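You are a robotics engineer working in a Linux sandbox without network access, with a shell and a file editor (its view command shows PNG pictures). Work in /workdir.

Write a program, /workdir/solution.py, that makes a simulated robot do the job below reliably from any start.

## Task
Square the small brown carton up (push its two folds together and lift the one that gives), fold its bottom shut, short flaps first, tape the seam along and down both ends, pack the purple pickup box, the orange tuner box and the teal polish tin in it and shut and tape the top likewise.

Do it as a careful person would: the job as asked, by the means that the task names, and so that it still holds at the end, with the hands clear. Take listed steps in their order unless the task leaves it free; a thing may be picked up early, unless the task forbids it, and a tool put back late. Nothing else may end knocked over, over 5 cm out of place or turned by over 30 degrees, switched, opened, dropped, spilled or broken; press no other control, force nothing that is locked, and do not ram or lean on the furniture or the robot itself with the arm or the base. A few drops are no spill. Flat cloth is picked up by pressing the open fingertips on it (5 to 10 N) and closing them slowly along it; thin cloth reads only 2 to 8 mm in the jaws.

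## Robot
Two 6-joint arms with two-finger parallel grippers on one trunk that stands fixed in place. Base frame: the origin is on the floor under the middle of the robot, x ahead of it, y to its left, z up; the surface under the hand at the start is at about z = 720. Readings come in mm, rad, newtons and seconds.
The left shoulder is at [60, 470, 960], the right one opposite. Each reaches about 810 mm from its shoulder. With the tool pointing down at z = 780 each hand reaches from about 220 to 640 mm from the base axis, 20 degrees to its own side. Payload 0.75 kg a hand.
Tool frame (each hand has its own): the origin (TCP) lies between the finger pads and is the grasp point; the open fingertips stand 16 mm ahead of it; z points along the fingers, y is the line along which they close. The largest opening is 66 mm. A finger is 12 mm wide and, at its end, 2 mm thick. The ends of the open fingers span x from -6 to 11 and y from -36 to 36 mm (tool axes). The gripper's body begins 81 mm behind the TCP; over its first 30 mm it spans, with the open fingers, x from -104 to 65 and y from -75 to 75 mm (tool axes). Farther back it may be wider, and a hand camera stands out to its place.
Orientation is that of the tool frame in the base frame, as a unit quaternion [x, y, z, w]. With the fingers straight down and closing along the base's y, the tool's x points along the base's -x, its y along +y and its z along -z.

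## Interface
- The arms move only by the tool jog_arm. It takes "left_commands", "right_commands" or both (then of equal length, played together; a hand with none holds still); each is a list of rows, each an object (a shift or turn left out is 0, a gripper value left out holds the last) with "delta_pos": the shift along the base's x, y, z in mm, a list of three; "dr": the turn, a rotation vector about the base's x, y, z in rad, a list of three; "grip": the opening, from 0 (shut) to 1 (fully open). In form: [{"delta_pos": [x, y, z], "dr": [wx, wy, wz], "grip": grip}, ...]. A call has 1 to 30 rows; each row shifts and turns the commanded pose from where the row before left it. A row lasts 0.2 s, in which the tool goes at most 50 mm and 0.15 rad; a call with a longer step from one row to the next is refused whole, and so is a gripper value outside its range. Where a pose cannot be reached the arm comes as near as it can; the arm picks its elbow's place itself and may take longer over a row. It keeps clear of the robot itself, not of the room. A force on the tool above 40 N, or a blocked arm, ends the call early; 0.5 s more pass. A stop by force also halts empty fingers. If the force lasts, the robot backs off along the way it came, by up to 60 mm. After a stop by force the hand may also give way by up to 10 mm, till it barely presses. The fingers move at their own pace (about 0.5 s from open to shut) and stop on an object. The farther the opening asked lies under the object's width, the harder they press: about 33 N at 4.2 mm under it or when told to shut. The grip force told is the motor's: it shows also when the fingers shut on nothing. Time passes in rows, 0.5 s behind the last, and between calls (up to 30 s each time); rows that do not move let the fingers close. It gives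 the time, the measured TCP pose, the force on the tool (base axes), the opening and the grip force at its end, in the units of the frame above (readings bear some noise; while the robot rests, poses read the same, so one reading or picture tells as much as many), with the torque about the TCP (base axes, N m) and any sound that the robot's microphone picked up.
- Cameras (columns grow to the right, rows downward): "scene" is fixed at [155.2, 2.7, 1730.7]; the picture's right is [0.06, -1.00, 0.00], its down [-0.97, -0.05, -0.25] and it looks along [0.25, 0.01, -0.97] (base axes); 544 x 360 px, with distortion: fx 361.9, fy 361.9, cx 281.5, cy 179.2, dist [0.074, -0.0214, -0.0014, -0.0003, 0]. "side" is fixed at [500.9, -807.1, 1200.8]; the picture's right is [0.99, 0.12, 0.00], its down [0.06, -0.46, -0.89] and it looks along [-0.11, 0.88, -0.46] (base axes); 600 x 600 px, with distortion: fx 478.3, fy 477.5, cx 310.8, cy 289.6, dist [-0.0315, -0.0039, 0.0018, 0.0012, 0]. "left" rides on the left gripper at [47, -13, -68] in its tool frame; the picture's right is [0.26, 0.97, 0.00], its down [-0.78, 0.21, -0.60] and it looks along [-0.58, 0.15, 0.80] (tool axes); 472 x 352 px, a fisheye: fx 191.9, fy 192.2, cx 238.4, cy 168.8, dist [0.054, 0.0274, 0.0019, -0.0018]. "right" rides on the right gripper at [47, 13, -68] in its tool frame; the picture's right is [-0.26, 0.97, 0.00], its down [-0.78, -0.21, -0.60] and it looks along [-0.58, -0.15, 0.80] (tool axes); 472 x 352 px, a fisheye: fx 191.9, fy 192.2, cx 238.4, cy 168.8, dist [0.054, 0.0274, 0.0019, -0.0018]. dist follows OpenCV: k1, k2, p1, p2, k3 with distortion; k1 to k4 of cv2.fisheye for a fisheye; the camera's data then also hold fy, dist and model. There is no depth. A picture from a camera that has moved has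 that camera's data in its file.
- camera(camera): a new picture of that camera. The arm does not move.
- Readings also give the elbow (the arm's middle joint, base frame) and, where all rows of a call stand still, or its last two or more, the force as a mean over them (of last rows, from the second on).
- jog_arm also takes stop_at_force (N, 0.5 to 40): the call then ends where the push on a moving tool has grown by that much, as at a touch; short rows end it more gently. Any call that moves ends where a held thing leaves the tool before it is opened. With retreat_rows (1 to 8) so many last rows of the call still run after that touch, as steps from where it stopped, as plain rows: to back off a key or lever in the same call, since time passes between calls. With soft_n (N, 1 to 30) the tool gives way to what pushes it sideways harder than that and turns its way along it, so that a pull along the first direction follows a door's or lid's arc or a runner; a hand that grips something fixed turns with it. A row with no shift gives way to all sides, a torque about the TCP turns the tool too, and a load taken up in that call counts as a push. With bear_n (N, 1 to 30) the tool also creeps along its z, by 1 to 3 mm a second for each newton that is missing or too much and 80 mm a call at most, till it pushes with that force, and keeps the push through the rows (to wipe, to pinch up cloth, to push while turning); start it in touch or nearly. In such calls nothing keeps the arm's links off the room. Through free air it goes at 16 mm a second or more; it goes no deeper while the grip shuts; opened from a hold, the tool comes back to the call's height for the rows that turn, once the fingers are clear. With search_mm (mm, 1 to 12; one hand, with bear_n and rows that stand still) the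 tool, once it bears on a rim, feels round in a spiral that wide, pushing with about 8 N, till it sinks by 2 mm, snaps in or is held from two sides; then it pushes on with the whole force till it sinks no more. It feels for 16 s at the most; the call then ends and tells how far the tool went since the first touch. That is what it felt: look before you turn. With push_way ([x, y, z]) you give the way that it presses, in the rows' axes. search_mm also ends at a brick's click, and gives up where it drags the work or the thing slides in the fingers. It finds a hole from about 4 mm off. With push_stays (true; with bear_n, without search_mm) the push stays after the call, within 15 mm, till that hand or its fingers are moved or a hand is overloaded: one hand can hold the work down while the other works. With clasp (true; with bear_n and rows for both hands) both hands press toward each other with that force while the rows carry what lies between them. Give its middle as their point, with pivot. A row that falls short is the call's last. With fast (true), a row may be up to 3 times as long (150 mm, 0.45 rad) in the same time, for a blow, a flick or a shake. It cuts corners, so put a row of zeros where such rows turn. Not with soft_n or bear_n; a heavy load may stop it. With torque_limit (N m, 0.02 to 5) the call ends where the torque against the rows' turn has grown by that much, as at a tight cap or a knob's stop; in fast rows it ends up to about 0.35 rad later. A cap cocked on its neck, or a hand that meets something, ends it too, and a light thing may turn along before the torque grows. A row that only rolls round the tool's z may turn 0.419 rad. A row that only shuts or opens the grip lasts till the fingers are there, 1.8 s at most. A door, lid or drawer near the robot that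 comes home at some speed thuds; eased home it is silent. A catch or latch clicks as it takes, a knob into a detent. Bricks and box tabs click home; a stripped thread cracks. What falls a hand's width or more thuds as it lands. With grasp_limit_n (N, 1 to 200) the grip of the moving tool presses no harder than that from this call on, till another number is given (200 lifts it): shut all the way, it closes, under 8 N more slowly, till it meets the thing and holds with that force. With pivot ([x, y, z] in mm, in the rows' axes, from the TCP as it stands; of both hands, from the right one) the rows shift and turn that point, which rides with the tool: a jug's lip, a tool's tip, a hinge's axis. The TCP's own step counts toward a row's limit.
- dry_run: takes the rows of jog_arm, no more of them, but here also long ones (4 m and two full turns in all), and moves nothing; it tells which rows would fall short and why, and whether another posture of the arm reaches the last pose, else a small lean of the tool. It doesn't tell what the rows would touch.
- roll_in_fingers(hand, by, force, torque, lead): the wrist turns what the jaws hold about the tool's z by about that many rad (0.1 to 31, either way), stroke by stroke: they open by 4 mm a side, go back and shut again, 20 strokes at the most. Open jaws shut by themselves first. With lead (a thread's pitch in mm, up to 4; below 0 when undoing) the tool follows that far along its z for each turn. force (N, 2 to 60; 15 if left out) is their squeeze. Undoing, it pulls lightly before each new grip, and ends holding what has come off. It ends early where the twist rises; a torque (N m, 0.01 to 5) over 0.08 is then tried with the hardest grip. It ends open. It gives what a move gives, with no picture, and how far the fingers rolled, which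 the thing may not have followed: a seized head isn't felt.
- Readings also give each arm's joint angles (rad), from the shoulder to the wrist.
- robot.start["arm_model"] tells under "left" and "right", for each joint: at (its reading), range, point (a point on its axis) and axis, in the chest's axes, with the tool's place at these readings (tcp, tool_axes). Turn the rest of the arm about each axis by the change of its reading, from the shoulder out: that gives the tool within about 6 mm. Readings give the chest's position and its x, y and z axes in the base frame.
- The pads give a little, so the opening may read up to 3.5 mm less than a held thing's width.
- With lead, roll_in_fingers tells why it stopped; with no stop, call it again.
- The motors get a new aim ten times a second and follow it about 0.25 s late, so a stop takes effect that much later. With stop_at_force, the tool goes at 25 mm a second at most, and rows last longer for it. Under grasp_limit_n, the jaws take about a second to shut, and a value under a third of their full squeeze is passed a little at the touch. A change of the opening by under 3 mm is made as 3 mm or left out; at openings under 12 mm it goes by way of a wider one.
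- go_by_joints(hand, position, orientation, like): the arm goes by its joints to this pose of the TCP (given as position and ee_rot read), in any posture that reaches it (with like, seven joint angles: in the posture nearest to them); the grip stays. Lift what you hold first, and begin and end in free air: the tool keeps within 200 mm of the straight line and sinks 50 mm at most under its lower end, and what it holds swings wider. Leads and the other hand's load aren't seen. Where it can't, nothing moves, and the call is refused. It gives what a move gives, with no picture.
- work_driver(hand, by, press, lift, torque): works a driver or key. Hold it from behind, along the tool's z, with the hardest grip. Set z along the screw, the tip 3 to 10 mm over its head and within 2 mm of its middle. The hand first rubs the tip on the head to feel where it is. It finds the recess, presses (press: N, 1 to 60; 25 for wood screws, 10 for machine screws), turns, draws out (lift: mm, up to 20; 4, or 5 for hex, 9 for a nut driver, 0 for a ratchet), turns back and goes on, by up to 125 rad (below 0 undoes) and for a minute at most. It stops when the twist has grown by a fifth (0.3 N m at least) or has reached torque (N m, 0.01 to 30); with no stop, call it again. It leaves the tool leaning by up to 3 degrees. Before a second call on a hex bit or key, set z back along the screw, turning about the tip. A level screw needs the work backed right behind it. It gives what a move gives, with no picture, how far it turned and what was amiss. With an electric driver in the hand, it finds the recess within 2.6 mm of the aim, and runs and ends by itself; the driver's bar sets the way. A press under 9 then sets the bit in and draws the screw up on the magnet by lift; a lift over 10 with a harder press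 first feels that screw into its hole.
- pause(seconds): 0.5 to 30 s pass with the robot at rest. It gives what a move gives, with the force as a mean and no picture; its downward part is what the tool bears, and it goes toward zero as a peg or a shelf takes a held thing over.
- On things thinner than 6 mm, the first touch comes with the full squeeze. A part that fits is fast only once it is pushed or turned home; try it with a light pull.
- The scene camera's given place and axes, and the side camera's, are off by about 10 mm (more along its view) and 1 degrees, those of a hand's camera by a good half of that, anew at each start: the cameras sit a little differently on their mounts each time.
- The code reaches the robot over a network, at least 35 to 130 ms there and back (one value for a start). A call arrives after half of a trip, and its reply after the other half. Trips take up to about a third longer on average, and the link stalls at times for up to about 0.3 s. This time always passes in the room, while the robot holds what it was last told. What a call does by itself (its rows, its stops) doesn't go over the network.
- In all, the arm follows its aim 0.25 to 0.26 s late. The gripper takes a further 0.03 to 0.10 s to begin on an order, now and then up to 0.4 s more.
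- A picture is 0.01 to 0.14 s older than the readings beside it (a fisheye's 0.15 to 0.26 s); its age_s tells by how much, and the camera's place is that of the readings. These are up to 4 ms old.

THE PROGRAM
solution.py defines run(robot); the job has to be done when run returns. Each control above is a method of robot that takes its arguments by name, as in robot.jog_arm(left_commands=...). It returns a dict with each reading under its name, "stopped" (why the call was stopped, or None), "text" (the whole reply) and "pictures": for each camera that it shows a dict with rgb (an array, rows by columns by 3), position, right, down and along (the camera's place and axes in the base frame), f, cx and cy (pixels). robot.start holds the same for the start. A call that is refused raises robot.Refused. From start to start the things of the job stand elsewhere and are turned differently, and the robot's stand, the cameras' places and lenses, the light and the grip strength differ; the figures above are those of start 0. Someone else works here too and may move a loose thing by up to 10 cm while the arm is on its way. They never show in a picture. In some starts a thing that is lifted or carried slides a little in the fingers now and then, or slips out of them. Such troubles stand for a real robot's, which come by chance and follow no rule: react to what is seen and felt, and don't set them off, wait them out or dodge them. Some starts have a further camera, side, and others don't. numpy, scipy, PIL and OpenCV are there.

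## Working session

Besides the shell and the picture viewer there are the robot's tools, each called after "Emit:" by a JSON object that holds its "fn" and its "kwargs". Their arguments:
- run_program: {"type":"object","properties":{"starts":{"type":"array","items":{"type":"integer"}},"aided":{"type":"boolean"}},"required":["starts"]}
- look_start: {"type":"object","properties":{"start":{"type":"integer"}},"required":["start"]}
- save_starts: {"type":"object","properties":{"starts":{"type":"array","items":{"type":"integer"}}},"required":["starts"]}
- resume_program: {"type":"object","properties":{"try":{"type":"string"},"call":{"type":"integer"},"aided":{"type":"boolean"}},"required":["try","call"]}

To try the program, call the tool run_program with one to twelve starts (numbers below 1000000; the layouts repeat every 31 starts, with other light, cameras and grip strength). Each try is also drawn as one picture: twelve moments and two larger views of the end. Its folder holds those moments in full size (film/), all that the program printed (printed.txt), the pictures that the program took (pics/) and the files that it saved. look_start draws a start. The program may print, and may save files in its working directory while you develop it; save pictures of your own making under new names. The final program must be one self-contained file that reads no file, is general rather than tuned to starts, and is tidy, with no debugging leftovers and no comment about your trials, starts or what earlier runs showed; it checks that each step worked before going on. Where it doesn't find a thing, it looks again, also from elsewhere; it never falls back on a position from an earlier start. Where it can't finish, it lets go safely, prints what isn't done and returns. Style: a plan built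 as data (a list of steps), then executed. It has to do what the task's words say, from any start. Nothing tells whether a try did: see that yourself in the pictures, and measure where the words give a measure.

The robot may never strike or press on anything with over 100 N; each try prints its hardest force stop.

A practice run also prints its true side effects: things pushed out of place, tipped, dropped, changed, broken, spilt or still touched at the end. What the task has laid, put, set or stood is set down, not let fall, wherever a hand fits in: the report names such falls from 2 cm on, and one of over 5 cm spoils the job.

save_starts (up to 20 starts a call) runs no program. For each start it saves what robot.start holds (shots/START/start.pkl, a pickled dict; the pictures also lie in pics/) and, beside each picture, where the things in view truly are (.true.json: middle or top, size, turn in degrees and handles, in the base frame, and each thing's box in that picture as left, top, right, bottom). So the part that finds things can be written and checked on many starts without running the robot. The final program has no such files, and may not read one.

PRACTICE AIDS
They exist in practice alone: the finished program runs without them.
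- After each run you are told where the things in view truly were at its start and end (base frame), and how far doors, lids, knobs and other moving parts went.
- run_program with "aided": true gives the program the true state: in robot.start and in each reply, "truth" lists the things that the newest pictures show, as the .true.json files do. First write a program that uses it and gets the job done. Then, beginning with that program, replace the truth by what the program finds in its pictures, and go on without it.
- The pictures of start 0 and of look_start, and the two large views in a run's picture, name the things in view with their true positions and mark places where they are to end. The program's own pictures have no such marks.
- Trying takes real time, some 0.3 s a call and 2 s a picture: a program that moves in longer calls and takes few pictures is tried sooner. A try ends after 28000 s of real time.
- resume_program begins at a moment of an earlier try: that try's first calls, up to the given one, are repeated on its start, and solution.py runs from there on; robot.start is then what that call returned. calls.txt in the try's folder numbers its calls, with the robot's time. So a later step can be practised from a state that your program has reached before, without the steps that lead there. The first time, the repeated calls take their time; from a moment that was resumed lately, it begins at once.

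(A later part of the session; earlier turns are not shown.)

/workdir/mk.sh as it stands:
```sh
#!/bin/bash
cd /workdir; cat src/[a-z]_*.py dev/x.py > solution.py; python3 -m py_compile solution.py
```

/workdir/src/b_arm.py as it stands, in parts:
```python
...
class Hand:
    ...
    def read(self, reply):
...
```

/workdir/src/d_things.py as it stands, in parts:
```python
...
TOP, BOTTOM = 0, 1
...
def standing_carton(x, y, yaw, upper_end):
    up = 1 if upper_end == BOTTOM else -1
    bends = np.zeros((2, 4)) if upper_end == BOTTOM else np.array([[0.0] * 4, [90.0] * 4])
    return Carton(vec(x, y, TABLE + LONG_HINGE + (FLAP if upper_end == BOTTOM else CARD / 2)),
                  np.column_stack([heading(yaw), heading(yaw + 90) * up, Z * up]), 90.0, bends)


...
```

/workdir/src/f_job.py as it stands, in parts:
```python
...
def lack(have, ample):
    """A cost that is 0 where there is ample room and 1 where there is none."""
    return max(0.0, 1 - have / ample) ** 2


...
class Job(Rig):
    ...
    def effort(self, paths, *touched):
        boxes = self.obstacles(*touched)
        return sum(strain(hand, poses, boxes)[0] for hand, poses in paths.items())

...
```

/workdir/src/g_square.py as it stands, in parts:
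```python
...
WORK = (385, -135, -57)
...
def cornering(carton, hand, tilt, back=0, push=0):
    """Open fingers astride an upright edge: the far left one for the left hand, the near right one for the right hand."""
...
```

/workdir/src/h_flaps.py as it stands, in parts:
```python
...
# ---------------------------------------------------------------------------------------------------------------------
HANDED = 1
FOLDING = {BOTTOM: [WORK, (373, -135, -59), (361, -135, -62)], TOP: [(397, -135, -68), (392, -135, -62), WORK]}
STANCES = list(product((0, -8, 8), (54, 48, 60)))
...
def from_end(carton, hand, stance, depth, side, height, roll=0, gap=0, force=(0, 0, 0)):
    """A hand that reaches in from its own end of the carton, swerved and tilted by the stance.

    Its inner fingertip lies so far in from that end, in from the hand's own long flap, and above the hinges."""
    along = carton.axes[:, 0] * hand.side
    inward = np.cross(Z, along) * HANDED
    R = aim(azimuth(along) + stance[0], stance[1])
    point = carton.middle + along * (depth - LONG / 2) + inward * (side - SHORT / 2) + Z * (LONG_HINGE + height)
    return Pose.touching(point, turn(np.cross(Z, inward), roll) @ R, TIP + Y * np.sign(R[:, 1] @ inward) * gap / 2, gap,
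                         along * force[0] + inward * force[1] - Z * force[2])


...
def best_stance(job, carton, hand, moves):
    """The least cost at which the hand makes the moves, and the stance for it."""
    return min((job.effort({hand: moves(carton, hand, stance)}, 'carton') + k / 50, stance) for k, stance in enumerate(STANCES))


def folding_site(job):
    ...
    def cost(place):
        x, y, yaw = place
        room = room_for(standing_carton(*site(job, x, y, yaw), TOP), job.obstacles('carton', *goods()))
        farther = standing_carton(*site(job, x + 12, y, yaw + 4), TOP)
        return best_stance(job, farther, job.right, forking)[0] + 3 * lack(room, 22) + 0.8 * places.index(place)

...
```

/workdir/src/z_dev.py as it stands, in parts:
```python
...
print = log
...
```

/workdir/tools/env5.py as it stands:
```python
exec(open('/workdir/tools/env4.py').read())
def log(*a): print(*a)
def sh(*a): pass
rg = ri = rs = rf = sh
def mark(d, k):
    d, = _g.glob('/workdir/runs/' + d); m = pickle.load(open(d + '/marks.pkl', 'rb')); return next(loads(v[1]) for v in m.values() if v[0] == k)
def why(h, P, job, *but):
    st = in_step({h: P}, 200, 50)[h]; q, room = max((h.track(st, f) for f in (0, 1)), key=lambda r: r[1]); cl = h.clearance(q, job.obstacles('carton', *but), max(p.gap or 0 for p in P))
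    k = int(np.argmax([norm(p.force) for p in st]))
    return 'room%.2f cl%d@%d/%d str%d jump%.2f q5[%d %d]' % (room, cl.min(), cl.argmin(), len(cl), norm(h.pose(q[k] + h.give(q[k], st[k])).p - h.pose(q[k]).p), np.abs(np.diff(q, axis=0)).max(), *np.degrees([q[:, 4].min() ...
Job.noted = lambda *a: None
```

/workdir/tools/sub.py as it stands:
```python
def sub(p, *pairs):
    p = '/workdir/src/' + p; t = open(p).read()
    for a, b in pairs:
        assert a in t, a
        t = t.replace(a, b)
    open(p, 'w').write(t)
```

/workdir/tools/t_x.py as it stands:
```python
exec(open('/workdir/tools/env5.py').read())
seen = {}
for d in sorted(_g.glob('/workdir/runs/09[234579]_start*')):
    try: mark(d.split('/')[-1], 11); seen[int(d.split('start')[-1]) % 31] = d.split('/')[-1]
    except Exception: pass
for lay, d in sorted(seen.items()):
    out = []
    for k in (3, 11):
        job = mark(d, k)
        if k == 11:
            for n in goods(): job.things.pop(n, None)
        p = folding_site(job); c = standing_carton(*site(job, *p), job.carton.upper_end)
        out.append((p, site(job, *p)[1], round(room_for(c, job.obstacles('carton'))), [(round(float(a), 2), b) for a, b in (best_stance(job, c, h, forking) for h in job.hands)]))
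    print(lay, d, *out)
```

```bash
cd /workdir; python3 - <<'E'
exec(open('/workdir/tools/sub.py').read())
sub('h_flaps.py', ("HANDED = 1\n", ""), (" * HANDED", ""), ("(392, -135, -62), WORK]", "(397, -160, -68), WORK]"))
E
./mk.sh; OMP_NUM_THREADS=1 python3 tools/t_x.py | grep -v "((397, -135, -68), -135"; cat > tools/t_y.py <<'E'
exec(open('/workdir/tools/env5.py').read())
job = mark('099_start3061', 11)
for y in (-165, -190):
  for dx, dyaw in ((0, 0), (-10, 4), (10, 4), (0, -4)):
    c = standing_carton(397 + dx, y, -68 + dyaw, TOP); job.things['carton'] = c
    print(y, dx, dyaw, [(round(float(a), 2), b) for a, b in (best_stance(job, c, h, mv) for mv in (short_push, spreading, forking, long_push) for h in job.hands)],
      [round(float(min(job.effort({h: [cornering(c, h, t, 56) + Z * 60, cornering(c, h, t, 48), cornering(c, h, t, 0, 4)]}, 'carton') for t in (52, 60))), 2) for h in job.hands])
E
OMP_NUM_THREADS=1 python3 tools/t_y.py
```

```text
3 099_start3041 ((385, -135, -57), -145, 31, [(0.14, (8, 48)), (0.44, (-8, 48))]) ((397, -135, -68), -145, 29, [(0.06, (-8, 54)), (0.02, (0, 54))])
21 099_start3059 ((385, -135, -57), -145, 31, [(0.14, (8, 48)), (0.47, (-8, 48))]) ((397, -135, -68), -140, 29, [(0.06, (-8, 54)), (0.02, (0, 54))])
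23 099_start3061 ((385, -135, -57), -165, 26, [(0.02, (0, 48)), (0.64, (-8, 48))]) ((397, -160, -68), -190, 8, [(0.11, (-8, 60)), (0.04, (0, 48))])
-165 0 0 [(0.0, (0, 54)), (0.0, (0, 54)), (0.0, (0, 54)), (0.0, (0, 54)), (0.06, (-8, 54)), (0.02, (0, 54)), (0.0, (0, 54)), (0.0, (0, 54))] [0.12, 0.02]
-165 -10 4 [(0.02, (0, 48)), (0.0, (0, 54)), (0.0, (0, 54)), (0.0, (0, 54)), (0.24, (-8, 48)), (0.05, (0, 48)), (0.0, (0, 54)), (0.0, (0, 54))] [0.0, 0.0]
-165 10 4 [(0.02, (0, 48)), (0.0, (0, 54)), (0.0, (0, 54)), (0.0, (0, 54)), (0.06, (0, 60)), (0.08, (-8, 54)), (0.0, (0, 54)), (0.0, (0, 54))] [0.02, 0.0]
-165 0 -4 [(0.0, (0, 54)), (0.0, (0, 54)), (0.0, (0, 54)), (0.0, (0, 54)), (0.01, (0, 54)), (0.02, (0, 54)), (0.0, (0, 54)), (0.0, (0, 54))] [0.63, 0.02]
-190 0 0 [(0.0, (0, 54)), (0.0, (0, 54)), (0.04, (0, 60)), (0.0, (0, 54)), (0.11, (-8, 60)), (0.04, (0, 48)), (0.08, (0, 60)), (0.0, (0, 54))] [0.55, 0.02]
-190 -10 4 [(0.02, (0, 48)), (0.0, (0, 54)), (0.04, (0, 60)), (0.0, (0, 54)), (0.24, (8, 48)), (0.08, (-8, 54)), (0.06, (0, 60)), (0.0, (0, 54))] [0.03, 0.0]
-190 10 4 [(0.02, (0, 48)), (0.0, (0, 54)), (0.06, (0, 60)), (0.0, (0, 54)), (0.12, (-8, 60)), (0.08, (-8, 54)), (0.16, (0, 60)), (0.0, (0, 54))] [0.24, 0.0]
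-190 0 -4 [(0.0, (0, 54)), (0.0, (0, 54)), (0.01, (0, 54)), (0.0, (0, 54)), (0.06, (0, 60)), (0.02, (0, 54)), (0.08, (0, 60)), (0.0, (0, 54))] [1.82, 0.02]
```

```bash
cd /workdir; cat src/a_geometry.py | head -40; awk 'length>125 {print FILENAME":"FNR": "$0}' src/[a-y]_*.py | cut -c5-
```

```text
import re
from copy import copy
from dataclasses import dataclass, replace
from functools import cached_property
from itertools import product

import cv2
import numpy as np
from scipy.spatial.transform import Rotation

# ---------------------------------------------------------------------------------------------------------------------
# Geometry. Lengths are in mm, forces in N, and angles in degrees except those of joints.
# ---------------------------------------------------------------------------------------------------------------------
X, Y, Z = np.eye(3)
TABLE = 720.0


def vec(*values):
    return np.array(values, float)


def norm(v):
    return np.linalg.norm(v, axis=-1)


def unit(v):
    return v / (norm(v)[..., None] + 1e-12)


def sind(angle):
    return np.sin(np.radians(angle))


def cosd(angle):
    return np.cos(np.radians(angle))


def wrap(angle, full=360.0):
    return (angle + full / 2) % full - full / 2

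b_arm.py:199:         axes = [-self.side * Z, forearm[:, 1], forearm[:, 1], -self.side * forearm[:, 2], rolled[:, 1], -self.side * tool[:, 2]]
b_arm.py:292:         return self.move({hand: replace(hand.goal + by, gap=None, force=(0, 0, 0)) for hand, by in shifts.items()}, **options)
b_arm.py:357:                               orientation=Rotation.from_matrix(pose.R).as_quat().tolist(), like=np.insert(told, 2, 0).tolist())
d_things.py:67:         return [(self.colour, lambda u, v: np.maximum(slab(0, 0, length, width)(u, v), -np.minimum(strip(u, v), logo(u, v)))),
d_things.py:232:         return [Box(f.mean(0), np.column_stack([unit(f[1] - f[0]), unit(f[3] - f[0]), unit(np.cross(f[1] - f[0], f[3] - f[0]))]),
e_sight.py:50:     result = fit(model, np.zeros(len(spreads)), spreads, blurs, None if start is None else np.r_[start, np.zeros(6 * len(views))])
e_sight.py:125:     """The shift and turn at which the held gun's silhouette covers the strong colours in the views, and how much of it does."""
e_sight.py:150:     log('  fallen', *['%d:%s' % (c, np.r_[g.middle[:2], g.yaw, g.axes[2, 1:] * 10].round()) for c, g in sorted(fits, key=lambda f: f[0])[:5:2]])
e_sight.py:167:     red, face, eye = view.rgb.astype(np.float32) @ np.float32((1, -2, 1)), vec(*Gun.FACE), (view.camera.place - gun.middle) @ gun.axes
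e_sight.py:176:     head, tail, tip = (eye + (face + (x, middle[k], 0) - eye) * scale[k] for x, k in ((along[0], 0), (along[-1], 1), (end, 0)))
e_sight.py:278:     (lead,), offs = bundle(things[:1], {v: by for v, by in starts.items() if by is not None}, hands, (1, 1.5, 1.5, 1, 1), loose)
e_sight.py:283:     others = [thing.placed(views[0].camera.on_level(before.pixel(thing.middle), thing.middle[2]), thing.yaw) for thing in things[1:]]
f_job.py:91:         self.swing(hand, joints, self.obstacles() + [thing.hull() for thing in self.resting() if isinstance(thing, Carton)], gap)
f_job.py:128:             peaks = sorted((peak for guess in guesses for peak in sweep(guess, afar, radius, yaws)), key=lambda peak: -peak[0])
f_job.py:202:         guesses = [guess for view in views if view.name != 'side' for guess in spot(thing, self.masked(view, name), around, radius)]
g_square.py:9: OPENING = [(8, PUSH), (14, PUSH), (20, 15), (30, 10), (38, 7), *((angle, 5) for angle in range(45, 121, 5)), (125, 6), (131, 7)]
g_square.py:39:     pinch = Pose(carton.hinge(RIGHT, BOTTOM)[0] + out * (FLAP - 22) - carton.slant * 12, np.column_stack([x, np.cross(z, x), z]), 40)
g_square.py:50:             + lack(room_for(carton, job.obstacles('carton')), 25) + lack(room_for(tube, [PLATE, *job.obstacles('carton')]), 25))
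g_square.py:246:     corner = carton.middle - along * (LONG / 2 + CARD) - across * (SHORT / 2 + CARD) + Z * (34 if carton.upper_end == TOP else -12)
g_square.py:254:         return lack(room_for(standing_carton(x, y + shift, yaw, TOP), job.obstacles('carton', *goods())), 36) + abs(shift) / 120
g_square.py:264:         return [cornering(carton, hand, tilt, 56) + Z * 60, cornering(carton, hand, tilt, 48), cornering(carton, hand, tilt, 3),
g_square.py:273:             tilts[hand] = min((52, 60, 44, 36), key=lambda tilt: round(job.effort({hand: path(start, hand, tilt)}, 'carton'), 1)
h_flaps.py:63:            for angle, push in (*zip((0, 15, 30), (0, 0, 1) if bend > 15 else (3, 6, 5)), (50, 2), (70, 3), (90, 4), (104, 4))]
h_flaps.py:105:         job.look('carton', views, [job.carton.bent(*np.where(np.arange(4) == wall, bend, bends)) for bend in (-35, 0, 28, 62)])
h_flaps.py:110:     return min((job.effort({hand: moves(carton, hand, stance)}, 'carton') + k / 50, stance) for k, stance in enumerate(STANCES))
i_tape.py:18: SECOND_END = [(ON_END, -16, 54, -4, 0, 3), (ON_END, -16, 54, -8, 0, 7), (ON_END, -35, 54, -8, 1, 11), (ON_END, -62, 48, -8, 1, 13)]
i_tape.py:70:     """The twist of the hand against the handle, how far it draws the gun back, and the sense in which the wrist then rolls."""
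i_tape.py:127:     (above, flat, *lift, raised), carry = fetching(job, job.gun_home, hand.held, *best_fetch(job, job.gun_home, hand.held, 20))
i_tape.py:183:         hand.held = hand.held.moved(np.r_[shift @ before.axes, np.clip(turned @ before.axes, (-45, -45, -1.5), (45, 45, 1.5))])
i_tape.py:202:     stance = min(stances, key=lambda stance: round(strain(left, holding_down(job.carton, along, aside, stance, gap), boxes)[0], 1))
i_tape.py:300:     """The share of the way from start to end on which a band of strong colour, or of gloss, stands out from the card beside it."""
j_pack.py:32:         return (job.effort(job.both(turning(carton, (-15, 54))), 'carton') + lack(room_for(carton, job.obstacles('carton')), 36)
j_pack.py:72:     return Pose(thing.middle + heading(thing.yaw + side) * ahead + Z * (thing.size[2] / 2 - depth), aim(thing.yaw + side, tilt), JAWS)
k_fallen.py:40:     return [Pose(point, turn(np.cross(point - hand.shoulder, Z), tilt) @ aim(yaw, 0)) for tilt in (0, 12, 24, 36) for yaw in yaws]
k_fallen.py:54:     """Slide the gun to the free spot by its handle or its roller; rather by the nearer, as the other may lie on something."""
k_fallen.py:76:         laying = [Pose(FREE_SPOT + heading(last) * (125 - HANGING * sind(lean) - trail) + Z * (TABLE + HANGING * cosd(lean) + high),
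```

```bash
cd /workdir; python3 - <<'E'
exec(open('/workdir/tools/sub.py').read())
sub('h_flaps.py', ("TOP: [(397, -135, -68), (397, -160, -68), WORK]}", "TOP: [(397, -135, -68), WORK]}"), ("3 * lack(room, 22)", "4 * lack(room, 25)"))
E
awk 'length>120 && length<=125 {print FILENAME":"FNR": "$0}' src/[a-y]_*.py | cut -c5-; cat src/e_sight.py
```

```text
b_arm.py:4: # The arms: kinematics, bulk and motion. Poses are true ones; the joints' zero errors are taken out on the way in and out.
b_arm.py:44:         return Pose.touching(a + (b - a) * share, rotation(turn_between(self.R, other.R) * share) @ self.R, other.contact,
b_arm.py:66:              **({} if b.gap is None else {'grip': float(np.clip(b.gap / JAWS, 0, 1))})} for a, b in zip(poses, poses[1:])]
b_arm.py:85:     mount = [(x, y, z) for x, z in ((-101, -96), (-63, -113), (-111, -117), (-73, -140), (-30, -140)) for y in (-22, 22)]
b_arm.py:155:         lift = np.arctan2(norm(w[:, :2]), w[:, 2]) - np.arctan2(FOREARM * np.sin(bend), UPPER_ARM + FOREARM * np.cos(bend))
b_arm.py:214:             asked.append(replace(self.pose(told + np.clip(told.clip(LOWEST, HIGHEST) - told, -0.06, 0.06)), gap=goal.gap))
b_arm.py:289:         return self.send({hand: hand.commands(rows[1:]) for hand, rows in in_step(paths, speed, spin).items()}, **options)
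b_arm.py:323:             if not self.shift({hand: way * (expected + beyond - (hand.at.p - start) @ way)}, speed=12, stop_at_force=force):
b_arm.py:338:         boxes, found = [*boxes, *self.other(hand).boxes(), Box(vec(500, 0, TABLE - 50), np.eye(3), vec(2e3, 3e3, 100))], []
c_vision.py:37:             skew = np.stack([2 * k[2] * x * y + k[3] * (r2 + 2 * x * x), k[2] * (r2 + 2 * y * y) + 2 * k[3] * x * y], -1)
c_vision.py:101:         r, y = (self.redness - redness) / (redness + yellowness), (self.yellowness - yellowness) / (redness + yellowness)
c_vision.py:102:         hue = np.degrees(np.arctan2(self.yellowness, self.redness) - np.percentile(np.arctan2(seen[:, 2], seen[:, 1]), 36))
d_things.py:117:         return sum((sample(view.colours['red'], at) * 2 - 1) @ sample(view.usable, at) for view, at in zip(views, pixels))
d_things.py:128:         """The corners of the convex parts that are strongly coloured: handle, roll, and the roller with the tape to it."""
d_things.py:189:         return self.middle + self.axes[:, 0] * along * LONG / 2 + self.slant * across * SHORT / 2 + self.axes[:, 2] * height
d_things.py:242:         tape = [[self.at(end, side * TAPE / SHORT) + Z * (LONG_HINGE + CARD / 2) for end in (-1, 1)] for side in (-1, 1)]
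d_things.py:266:     return {'purple box': on_board(Block, (100, 55, 40), 'purple'), 'orange box': on_board(Block, (95, 50, 45), 'orange'),
e_sight.py:45:             result.append((view, view.camera.moved(by), Outline(outline.edges, np.concatenate([outline.faces, *screens]))))
e_sight.py:74:     return max(map(rated, product(range(-10, 11, 5), range(-10, 11, 5), [0], (-5, 2, 9))), key=lambda found: found[0])[1:]
e_sight.py:92:             steps = [(view.camera.pixel(points + way * 40) - view.camera.pixel(points - way * 40)) / 80 for way in (X, Y)]
e_sight.py:156:     """The gun moved till its handle lies on the red band that the holding hand sees, and how clear the band's sides are.
e_sight.py:193:     """Find a thing that lies on the table by its colours and then its edges: a list with the best find, if there is one."""
e_sight.py:201:         if score < max(0.25, 0.8 * peaks[0][0]) or len(fits) > 3 or any(abs(wrap(yaw - peak[1])) < 20 for peak in peaks[:k]):
e_sight.py:214:     white = cv2.morphologyEx((view.colours['white'] * view.usable > 0.7).astype(np.uint8), cv2.MORPH_CLOSE, np.ones((5, 5)))
e_sight.py:225:     return [Box(at_height((a + b) / 2, TABLE) + axes @ vec(50, 0, 140), axes, vec(100, max(norm(a - b), 420) + 30, 300))]
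f_job.py:31:             cost += lack(62 - stretch, 12) + lack(hand.clearance(q, boxes, max(pose.gap or 0 for pose in poses)).min(), 25)
f_job.py:60:     return min((descend(cost, start, [(r[1] - r[0]) / 2 for r in ranges]) for start in starts), key=lambda found: found[0])
f_job.py:141:         if not any(self.look(name, views, guesses, radius, angle) for radius, angle in ((39, 15), (126, 36), (220, 90))):
f_job.py:201:         """Whether the thing shows by its colours in any of the views from above, and then by its edges in all of them."""
g_square.py:31:     stages = [squeezing(fold, way, angle, angle, push) for angle, push in ((2, PUSH), (40, 7), (75, 5), (100, 5), (131, 7))]
g_square.py:44:     return [pinch + (Z * 40 - z * 66), pinch.back(60), pinch] + [carton.holding(pinch, stage) for stage in [*stages, goal]]
g_square.py:58:         return lack(min(room_for(place, job.obstacles('carton')) for place in places[1:-1]), 10) + abs(bow - 1) / 50, places
g_square.py:120:         room = min(room_for(placed(place, yaw + needed * share), job.obstacles('carton')) for share in np.linspace(0, 1, 7))
g_square.py:121:         return dragging(job, placed(place, yaw), placed(place, yaw + stroke))[0] + lack(room, 20) + norm(place - here) / 400
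g_square.py:188:     job.move(job.both([squeezing(fold, way, angle, 131, max(0, angle - 70) / 18) for angle in range(125, 59, -5)]), speed=50)
g_square.py:208:         edge = Pose.touching(job.carton.hinge(BACK, BOTTOM)[0] + out * FLAP - Z * 14, aim(azimuth(-out), 12), TIP_HIGH, JAWS)
g_square.py:243:     """Open fingers astride an upright edge: the far left one for the left hand, the near right one for the right hand."""
h_flaps.py:61:     arc = [from_end(carton, hand, stance, 45 * sind(angle) - 5 * cosd(angle), 70, 45 * cosd(angle) + 7 * sind(angle) - 3.5,
h_flaps.py:76:     """Open fingers astride a long flap: the inner one holds the short flap down, the outer one rolls the long flap over."""
h_flaps.py:84:     return [from_end(carton, hand, stance, *place, gap=JAWS) for place in ((-35, 34, 90), (-25, 34, 36), (20, 34, 30))] + [
h_flaps.py:114:     """The first place for folding at which the carton has room, and the right hand too if it stands a little farther."""
i_tape.py:16: SECOND_HALF = [(40, ON_TOP, 10, 1, 8, 2), (70, ON_TOP, 28, 2, 8, 2), (88, ON_TOP, 45, 1, 7, 3), (108, ON_TOP, 53, 1, 7, 4)]
i_tape.py:45:     """The hand's way down to the handle, and up with it while the roller's end stays on the table, drawn so far back."""
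i_tape.py:212:     """Take the roller through the stages, with the gun leaning a little less where the arm would be stretched straight."""
i_tape.py:228:     """Set the roller down just beyond the first edge; farther on, if it drops off the edge. The stages from there on."""
i_tape.py:250:     """Land the roller and roll on, listening for the tape coming off the roll. If it stays silent, try to either side."""
i_tape.py:303:         colour, tone = (np.median(values[:, band], 1) - np.median(values[:, beside], 1) for values in (strength, brightness))
j_pack.py:25:         (AXLE + 35, 180, 0, 13), (AXLE, 180, 0, 13), (AXLE, 180, 0, 1), (AXLE + 4, 180, 30, 0), (AXLE + 150, 180, 45, 0))]
j_pack.py:102:     """From the grip to as deep in the carton as the hand fits: a box a little toward its end, the tin between the boxes."""
j_pack.py:133:     """Take a box or the tin, after a last look with the hand's own camera. Leaning pads bring it into line with them."""
j_pack.py:197:     """Whether the thing shows in the carton, or else is nowhere to be seen beside it. If so, note where it is packed."""
k_fallen.py:44:     """Tip the gun off its edge with a rising push: onto its side plate, unless that leads well away from the free spot."""


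# ---------------------------------------------------------------------------------------------------------------------
# Looking: pictures, finding things in them, and the calibration of cameras and joints
# ---------------------------------------------------------------------------------------------------------------------
def mounted(view, zero_error, mount_error):
    """Where a hand's camera truly was, given the errors of the joints' zeros and of its mount."""
    told, true = view.hand.pose(view.told), view.hand.pose(view.told + zero_error)
    camera = view.given.moved(np.r_[told.R @ mount_error[:3], told.R @ mount_error[3:]])
    return camera.moved(np.r_[true.p - told.p, turn_between(told.R, true.R)], told.p)


def view_of(picture, name, hands, error):
    view = View(picture)
    view.name, view.hand = name, next((hand for hand in hands if hand.name == name), None)
    if view.hand:
        view.told = view.hand.joints - view.hand.zero_error
        view.camera = mounted(view, view.hand.zero_error, view.hand.mount_error)
    else:
        view.camera = view.given.moved(error)
    for hand in hands:
        elbow, wrist, tcp, forearm, _, tool = hand.links(hand.joints)
        parts = gripper_parts(hand.gap, hand.side)
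        for part in parts[:3] if hand is view.hand else parts:
            view.leave_out(tcp + part @ tool.T, 7 if hand is view.hand else 2)
        if hand is not view.hand:
            cube = CORNERS @ forearm.T * 36
            for a, b in ((hand.shoulder, elbow), (elbow, wrist), (wrist, tcp - tool[:, 2] * 150)):
                view.leave_out(np.concatenate([a + cube, b + cube]), 2)
    return view


def refine(things, views, spread=(12, 12, 4), blurs=(4, 3, 2, 1.5, 1, 0.8, 0.7), start=None, others=()):
    """The things moved onto their edges in the views, and how well they match there. Others may hide them."""
    count = len(spread) * len(things)
    screens = [box.corners()[BOX_FACES] for other in others for box in other.boxes()]

    def moved(values):
        return [thing.moved(by) for thing, by in zip(things, values[:count].reshape(len(things), -1))]

    def model(values):
        shown, result = moved(values), []
        for view, by in zip(views, values[count:].reshape(-1, 6)):
            outline = outline_of(shown, view.camera.place)
            result.append((view, view.camera.moved(by), Outline(outline.edges, np.concatenate([outline.faces, *screens]))))
        return result

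    wobbles = [vec(2, 2, 2, 0.4, 0.4, 0.4) * (view.name != 'scene' and len(views) > 1) for view in views]
    spreads = np.concatenate([np.tile(spread, len(things)), *wobbles])
    result = fit(model, np.zeros(len(spreads)), spreads, blurs, None if start is None else np.r_[start, np.zeros(6 * len(views))])
    return moved(result.values), result


def best_fit(guesses, views, others=()):
    fits = (refine([rival], views, rival.spread, others=others) for guess in guesses for rival in guess.rivals(views))
    return max(fits, key=lambda found: found[1].score)


def fit_close(thing, view):
    """A box or the tin as a hand sees it from close by, and how well its edges and colours match.

    At this range a few mm shift the picture far, so the fit starts from many places and heights."""
    def model(by):
        camera = view.camera.moved([0, 0, by[3], 0, 0, 0])
        return [(view, camera, thing.moved(by[:3]).outline(camera.place))]

    def rated(start):
        result = fit(model, np.zeros(4), (8, 8, 3, 6), start=start)
        found = thing.moved(result.values[:3])
        top = found.middle[2] + found.size[2] / 2 - result.values[3]
        colours = locate(view, found.paint(), top, found.middle, 0, [found.yaw], 2.5)[0][0]
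        return result.score + 80 * colours, found, result.match + colours

    return max(map(rated, product(range(-10, 11, 5), range(-10, 11, 5), [0], (-5, 2, 9))), key=lambda found: found[0])[1:]


def sweep(thing, views, radius, yaws, count=4):
    """The few places near a thing's own that lay its outline best on edges in views from afar, with their scores."""
    dx, dy = np.meshgrid(*[np.arange(-radius, radius + 1, 3.0)] * 2)
    scores = np.zeros((len(yaws), *dx.shape))
    for view in views:
        slopes = [cv2.Sobel(view.marks, -1, *order, scale=0.2) for order in ((1, 0), (0, 1))]
        layers = []
        for angle in np.arange(0, 180, 22.5):
            size = norm(slopes[0] * cosd(angle) + slopes[1] * sind(angle)).astype(np.float32)
            size = size ** 2 / (size ** 2 + 0.07 ** 2)
            layers.append((cv2.GaussianBlur(size, (0, 0), 0.8) - cv2.GaussianBlur(size, (0, 0), 5)) * view.usable)
        for score, yaw in zip(scores, yaws):
            outline = thing.moved([0, 0, yaw]).outline(view.camera.place)
            which, share, pixels, normals = outline.pieces(view, view.camera, 9, everywhere=True)
            points = outline.points(which, share)
            steps = [(view.camera.pixel(points + way * 40) - view.camera.pixel(points - way * 40)) / 80 for way in (X, Y)]
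            for pixel, normal, a, b in zip(pixels, normals, *steps):
                layer = layers[round(azimuth(normal) / 22.5) % 8]
                score += sample(layer, pixel + dx[..., None] * a + dy[..., None] * b)
    found = []
    for _ in range(count):
        k, row, column = np.unravel_index(scores.argmax(), scores.shape)
        found.append((scores[k, row, column], thing.moved([dx[row, column], dy[row, column], yaws[k]])))
        scores[max(k - 2, 0):k + 3, max(row - 3, 0):row + 4, max(column - 3, 0):column + 4] = -np.inf
    return found


def tint_meter(views):
    """A function that counts the pixels of a gun's strongly coloured parts: those that show such a colour, and all."""
    def cover(gun):
        sums, bodies = np.zeros(2), [(body, 255) for body in gun.bodies()]
        for view, tint in zip(views, tints):
            mask, behind = np.zeros(tint.shape[:2], np.uint8), (view.camera.place - gun.middle) @ gun.axes[:, 2] < 0
            for body, value in bodies + [(gun.middle + Gun.SIDE_PLATE @ gun.axes.T, 0)] * int(behind):
                hull = cv2.convexHull(np.round(view.camera.pixel(body).clip(-5e3, 5e3) * 16).astype(np.int32))
                cv2.fillConvexPoly(mask, hull, value, cv2.LINE_AA, 4)
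            sums += mask.ravel().astype(np.float32) @ tint.reshape(-1, 2) / 255
        return sums

    tints = []
    for view in views:
        strength = view.redness + view.yellowness
        vivid = above(strength, np.percentile(strength[view.usable > 0], 80) + 0.25, 0.3)
        tints.append(np.dstack([vivid * view.usable, view.usable]).astype(np.float32))
    return cover


def tinted(gun, views):
    """The shift and turn at which the held gun's silhouette covers the strong colours in the views, and how much of it does."""
    def cover(by):
        return meter(gun.moved([*by[:3], 0, *by[3:]]))

    meter = tint_meter(views)
    _, by = minimise(lambda by: 8 * norm(by / vec(8, 4, 4, 8, 2)) ** 2 + cover(by) @ (-2, 1),
                     (0, 12), (0, 8), (0, 8), (0, 5, -5, 10, -10, 15), (0, 3))
    vivid, area = cover(by)
    return by, vivid / (area + 200)


def spot_fallen(views, around, radius):
    """The gun in whichever way it rests, found by its red handle and fitted by its strong colours, or None."""
    def fitted(gun):
        cost, by = descend(lambda by: meter(gun.moved(by)) @ (-2, 1), (0, 0, 0), (12, 12, 6))
        return cost, gun.moved(by)

    meter, guesses = tint_meter(views), []
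    for view in views:
        peaks = locate(view, [('red', slab(0, 0, 105, 22))], TABLE + 38, around, radius, range(0, 180, 10), 4.0)
        score, yaw, place = max(peaks, key=lambda peak: peak[0])
        for (axes, height), about in product(Gun.RESTING, (0, 180) if score > 0.25 else ()):
            gun = Gun(Z * (TABLE + height), turn(Z, yaw + about) @ axes)
            guesses.append(gun.moved([*(place - gun.point(*Gun.HANDLE - 8 * X))[:2], 0]))
    fits = [fitted(gun) for gun in sorted(guesses, key=lambda gun: meter(gun) @ (-2, 1))[:14]]
    log('  fallen', *['%d:%s' % (c, np.r_[g.middle[:2], g.yaw, g.axes[2, 1:] * 10].round()) for c, g in sorted(fits, key=lambda f: f[0])[:5:2]])
    _, gun = min(fits, key=lambda found: found[0], default=(0, None))
    return gun if gun and gun.red_handle(views) > 5 else None


def on_handle(gun, view):
    """The gun moved till its handle lies on the red band that the holding hand sees, and how clear the band's sides are.

    The band's width at either end tells how far that end is from the camera."""
    def redness(along, across):
        points = gun.middle + (face + along[:, None, None] * X + across[:, None] * Y) @ gun.axes.T
        return cv2.GaussianBlur(sample(red, view.camera.pixel(points)), (0, 0), 2).clip(0)

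    def side(best):
        lean, column = np.unravel_index(best, sums.shape)
        return across[column] + leans[lean] * vec(-0.05, 0.05)

    red, face, eye = view.rgb.astype(np.float32) @ np.float32((1, -2, 1)), vec(*Gun.FACE), (view.camera.place - gun.middle) @ gun.axes
    along, across, leans = np.arange(-8, -90, -1.0), np.arange(-25, 25, 0.1), np.arange(-160, 161, 2)
    band = redness(along, across)
    slope = np.gradient(band / (band.max(1, keepdims=True) + 20), axis=1)
    columns = np.arange(len(across))[:, None] + leans[:, None, None] * np.linspace(-0.5, 0.5, len(along))
    sums = sample(slope, np.stack(np.broadcast_arrays(columns, np.arange(len(along))), -1)).sum(2)
    left, right = side(sums.argmax()), side(sums.argmin())
    middle, scale, ahead = (left + right) / 2, Gun.BREADTH / np.maximum(right - left, 5), np.arange(-23, 37, 0.25)
    end = ahead[np.gradient(redness(ahead, middle[0] + np.arange(-4, 5)).mean(1)).argmin()]
    head, tail, tip = (eye + (face + (x, middle[k], 0) - eye) * scale[k] for x, k in ((along[0], 0), (along[-1], 1), (end, 0)))
    way = unit(head - tail)
    turned = gun.moved([0, 0, 0, *np.degrees(np.cross(X, way))])
    shift = gun.point(*head + way * ((tip - head) @ way)) - turned.point(*face)
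    return replace(turned, middle=turned.middle + shift), min(sums.max(), -sums.min())


def slot_depth(carton, view):
    """How much darker the flat carton is where the slots between its upper flaps should be."""
    along, out = np.meshgrid(np.arange(-14, 15, 2.0), np.r_[-112:-58:4, 60:114:4])
    points = carton.at(-1, 1) + along[..., None] * carton.axes[:, 0] + out[..., None] * carton.axes[:, 2]
    pixels = view.camera.pixel(points)
    tones = sample(view.tone, pixels)[(sample(view.usable, pixels) > 0.99).all(1)]
    return np.median(tones) - tones.mean(0).min() if len(tones) else 0.0


def spot(thing, view, around, radius):
    """Find a thing that lies on the table by its colours and then its edges: a list with the best find, if there is one."""
    top = TABLE + 8 if isinstance(thing, Carton) else thing.middle[2] + thing.size[2] / 2 * (not isinstance(thing, Tin))
    plain = len(thing.paint()) == 1
    yaws = [0] if isinstance(thing, Tin) else range(0, 180 if plain else 360, 4 if plain else 6)
    peaks = locate(view, thing.paint(), top, around, radius, yaws, 4.0 if plain and len(yaws) > 1 else 2.5)
    peaks, fits = sorted(peaks, key=lambda peak: -peak[0]), []
    needed = 0.97 if isinstance(thing, Block) and thing.colour != 'any' else 0
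    for k, (score, yaw, place) in enumerate(peaks):
        if score < max(0.25, 0.8 * peaks[0][0]) or len(fits) > 3 or any(abs(wrap(yaw - peak[1])) < 20 for peak in peaks[:k]):
            continue
        guess = thing.placed(place, yaw)
        if isinstance(thing, Carton):
            guess = max(guess, guess.moved([0, 0, 180]), key=lambda carton: slot_depth(carton, view))
        (found,), result = best_fit([guess], [view])
        if result.match > max(0.3, needed - score) and (not isinstance(thing, Gun) or found.red_handle([view]) > 3):
            fits.append((score + result.match / 3, found))
    return [found for _, found in sorted(fits, key=lambda found: found[0])[-1:]]


def find_leaflet(view):
    """A leaning wall that stands for the leaflet, set on the edge of its white face that is nearest to the robot."""
    white = cv2.morphologyEx((view.colours['white'] * view.usable > 0.7).astype(np.uint8), cv2.MORPH_CLOSE, np.ones((5, 5)))
    _, labels, stats, _ = cv2.connectedComponentsWithStats(white)
    points = view.camera.on_level(np.argwhere(labels > 0)[:, ::-1], TABLE)
    inside = (points[:, 0] > 480) & (points[:, 0] < 1100) & (np.abs(points[:, 1]) < 650)
    parts = labels[labels > 0]
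    if inside.sum() < 300:
        return []
    hull = cv2.convexHull(points[inside & (parts == np.bincount(parts[inside]).argmax()), :2].astype(np.float32))[:, 0]
    hull = cv2.approxPolyDP(hull, 8, True)[:, 0]
    a, b = max(zip(hull, np.roll(hull, -1, 0)), key=lambda side: side[0][1] - side[1][1])
    axes = turn(Z, azimuth(a - b) - 90) @ turn(Y, 20)
    return [Box(at_height((a + b) / 2, TABLE) + axes @ vec(50, 0, 140), axes, vec(100, max(norm(a - b), 420) + 30, 300))]


def align(view, things):
    """How the view's camera has to be moved to see the things where they are taken to be, or None."""
    outline = outline_of(things, view.camera.place)

    def model(by):
        return [(view, view.given.moved(by), outline)]

    spread, step = ([16] * 3 + [4] * 3, 3) if view.hand else ([14] * 3 + [1.5] * 3, 1)
    tries = np.concatenate([np.zeros((1, 3)), CORNERS, np.eye(3) * 2, np.eye(3) * -2]) * step
    rough = max((fit(model, np.zeros(6), spread, (7, 6, 5, 4, 3, 2, 1.5), np.r_[0, 0, 0, angles]) for angles in tries),
                key=lambda result: result.score)
    fine = fit(model, np.zeros(6), spread, (2, 1.5, 1, 1), rough.values)
    return fine.values if fine.match > 0.42 and fine.count > 50 else None


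def bundle(things, starts, hands, blurs, loose=(30, 30, 3)):
    """Fit the things, the cameras and the joints' zeros together, from how each view is taken to lie off.

    Sets the hands' errors and the views' cameras; a view that fits ill with the rest is left out."""
    wobble, first = [1.5, 1.5, 1.5, 0.3, 0.3, 0.3], 24 + 3 * len(things)

    def parts(values):
        arms = {hand: (np.radians(part[:6]), part[6:]) for hand, part in zip(hands, values[:24].reshape(2, 12))}
        moved = [thing.moved(by) for thing, by in zip(things, values[24:first].reshape(-1, 3))]
        return moved, arms, dict(zip(starts, values[first:].reshape(-1, 6)))

    def model(values):
        moved, arms, offs = parts(values)
        outline = outline_of(moved, None)
        return [(view, (mounted(view, *arms[view.hand]) if view.hand else view.given).moved(by), outline)
                for view, by in offs.items()]

    while True:
        spread = np.concatenate([[1.5, 1.5, 1.5, 4, 1.5, 3, 4, 4, 7, 0.6, 0.6, 0.6] * 2, list(loose) * len(things),
                                 *(wobble if view.hand else [10, 10, 10, 1, 1, 1] for view in starts)])
        start = np.concatenate([*(np.r_[np.degrees(hand.zero_error), hand.mount_error] for hand in hands),
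                                np.zeros(3 * len(things)), *starts.values()])
        moved, arms, offs = parts(fit(model, np.zeros(len(spread)), spread, blurs, start).values)
        odd = {view: norm(by / wobble) for view, by in offs.items() if view.hand}
        if max(odd.values(), default=0) < 4.5:
            break
        del starts[max(odd, key=odd.get)]
    for hand in hands:
        hand.zero_error, hand.mount_error = arms[hand]
    return moved, offs


def calibrate(things, views, hands, loose=(30, 30, 3)):
    """Make all views agree, first on the first thing alone. Gives the things and how each view of use lay off."""
    starts = {view: align(view, things[:1]) for view in views}
    (lead,), offs = bundle(things[:1], {v: by for v, by in starts.items() if by is not None}, hands, (1, 1.5, 1.5, 1, 1), loose)
    before = views[0].camera
    for view in views:
        view.camera = mounted(view, view.hand.zero_error, view.hand.mount_error) if view.hand else view.given
        view.camera = view.camera.moved(offs.get(view, np.zeros(6)))
    others = [thing.placed(views[0].camera.on_level(before.pixel(thing.middle), thing.middle[2]), thing.yaw) for thing in things[1:]]
    if loose[0]:
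        others, _ = refine(others, views, blurs=(6, 5, 4, 3, 2, 1.5))
    else:
        others = things[1:]
    starts = {view: offs.get(view, np.zeros(6)) for view in views if view.hand or view in offs}
    return bundle([lead, *others], starts, hands, (3, 2, 1.5, 1, 1, 0.8), loose)
```

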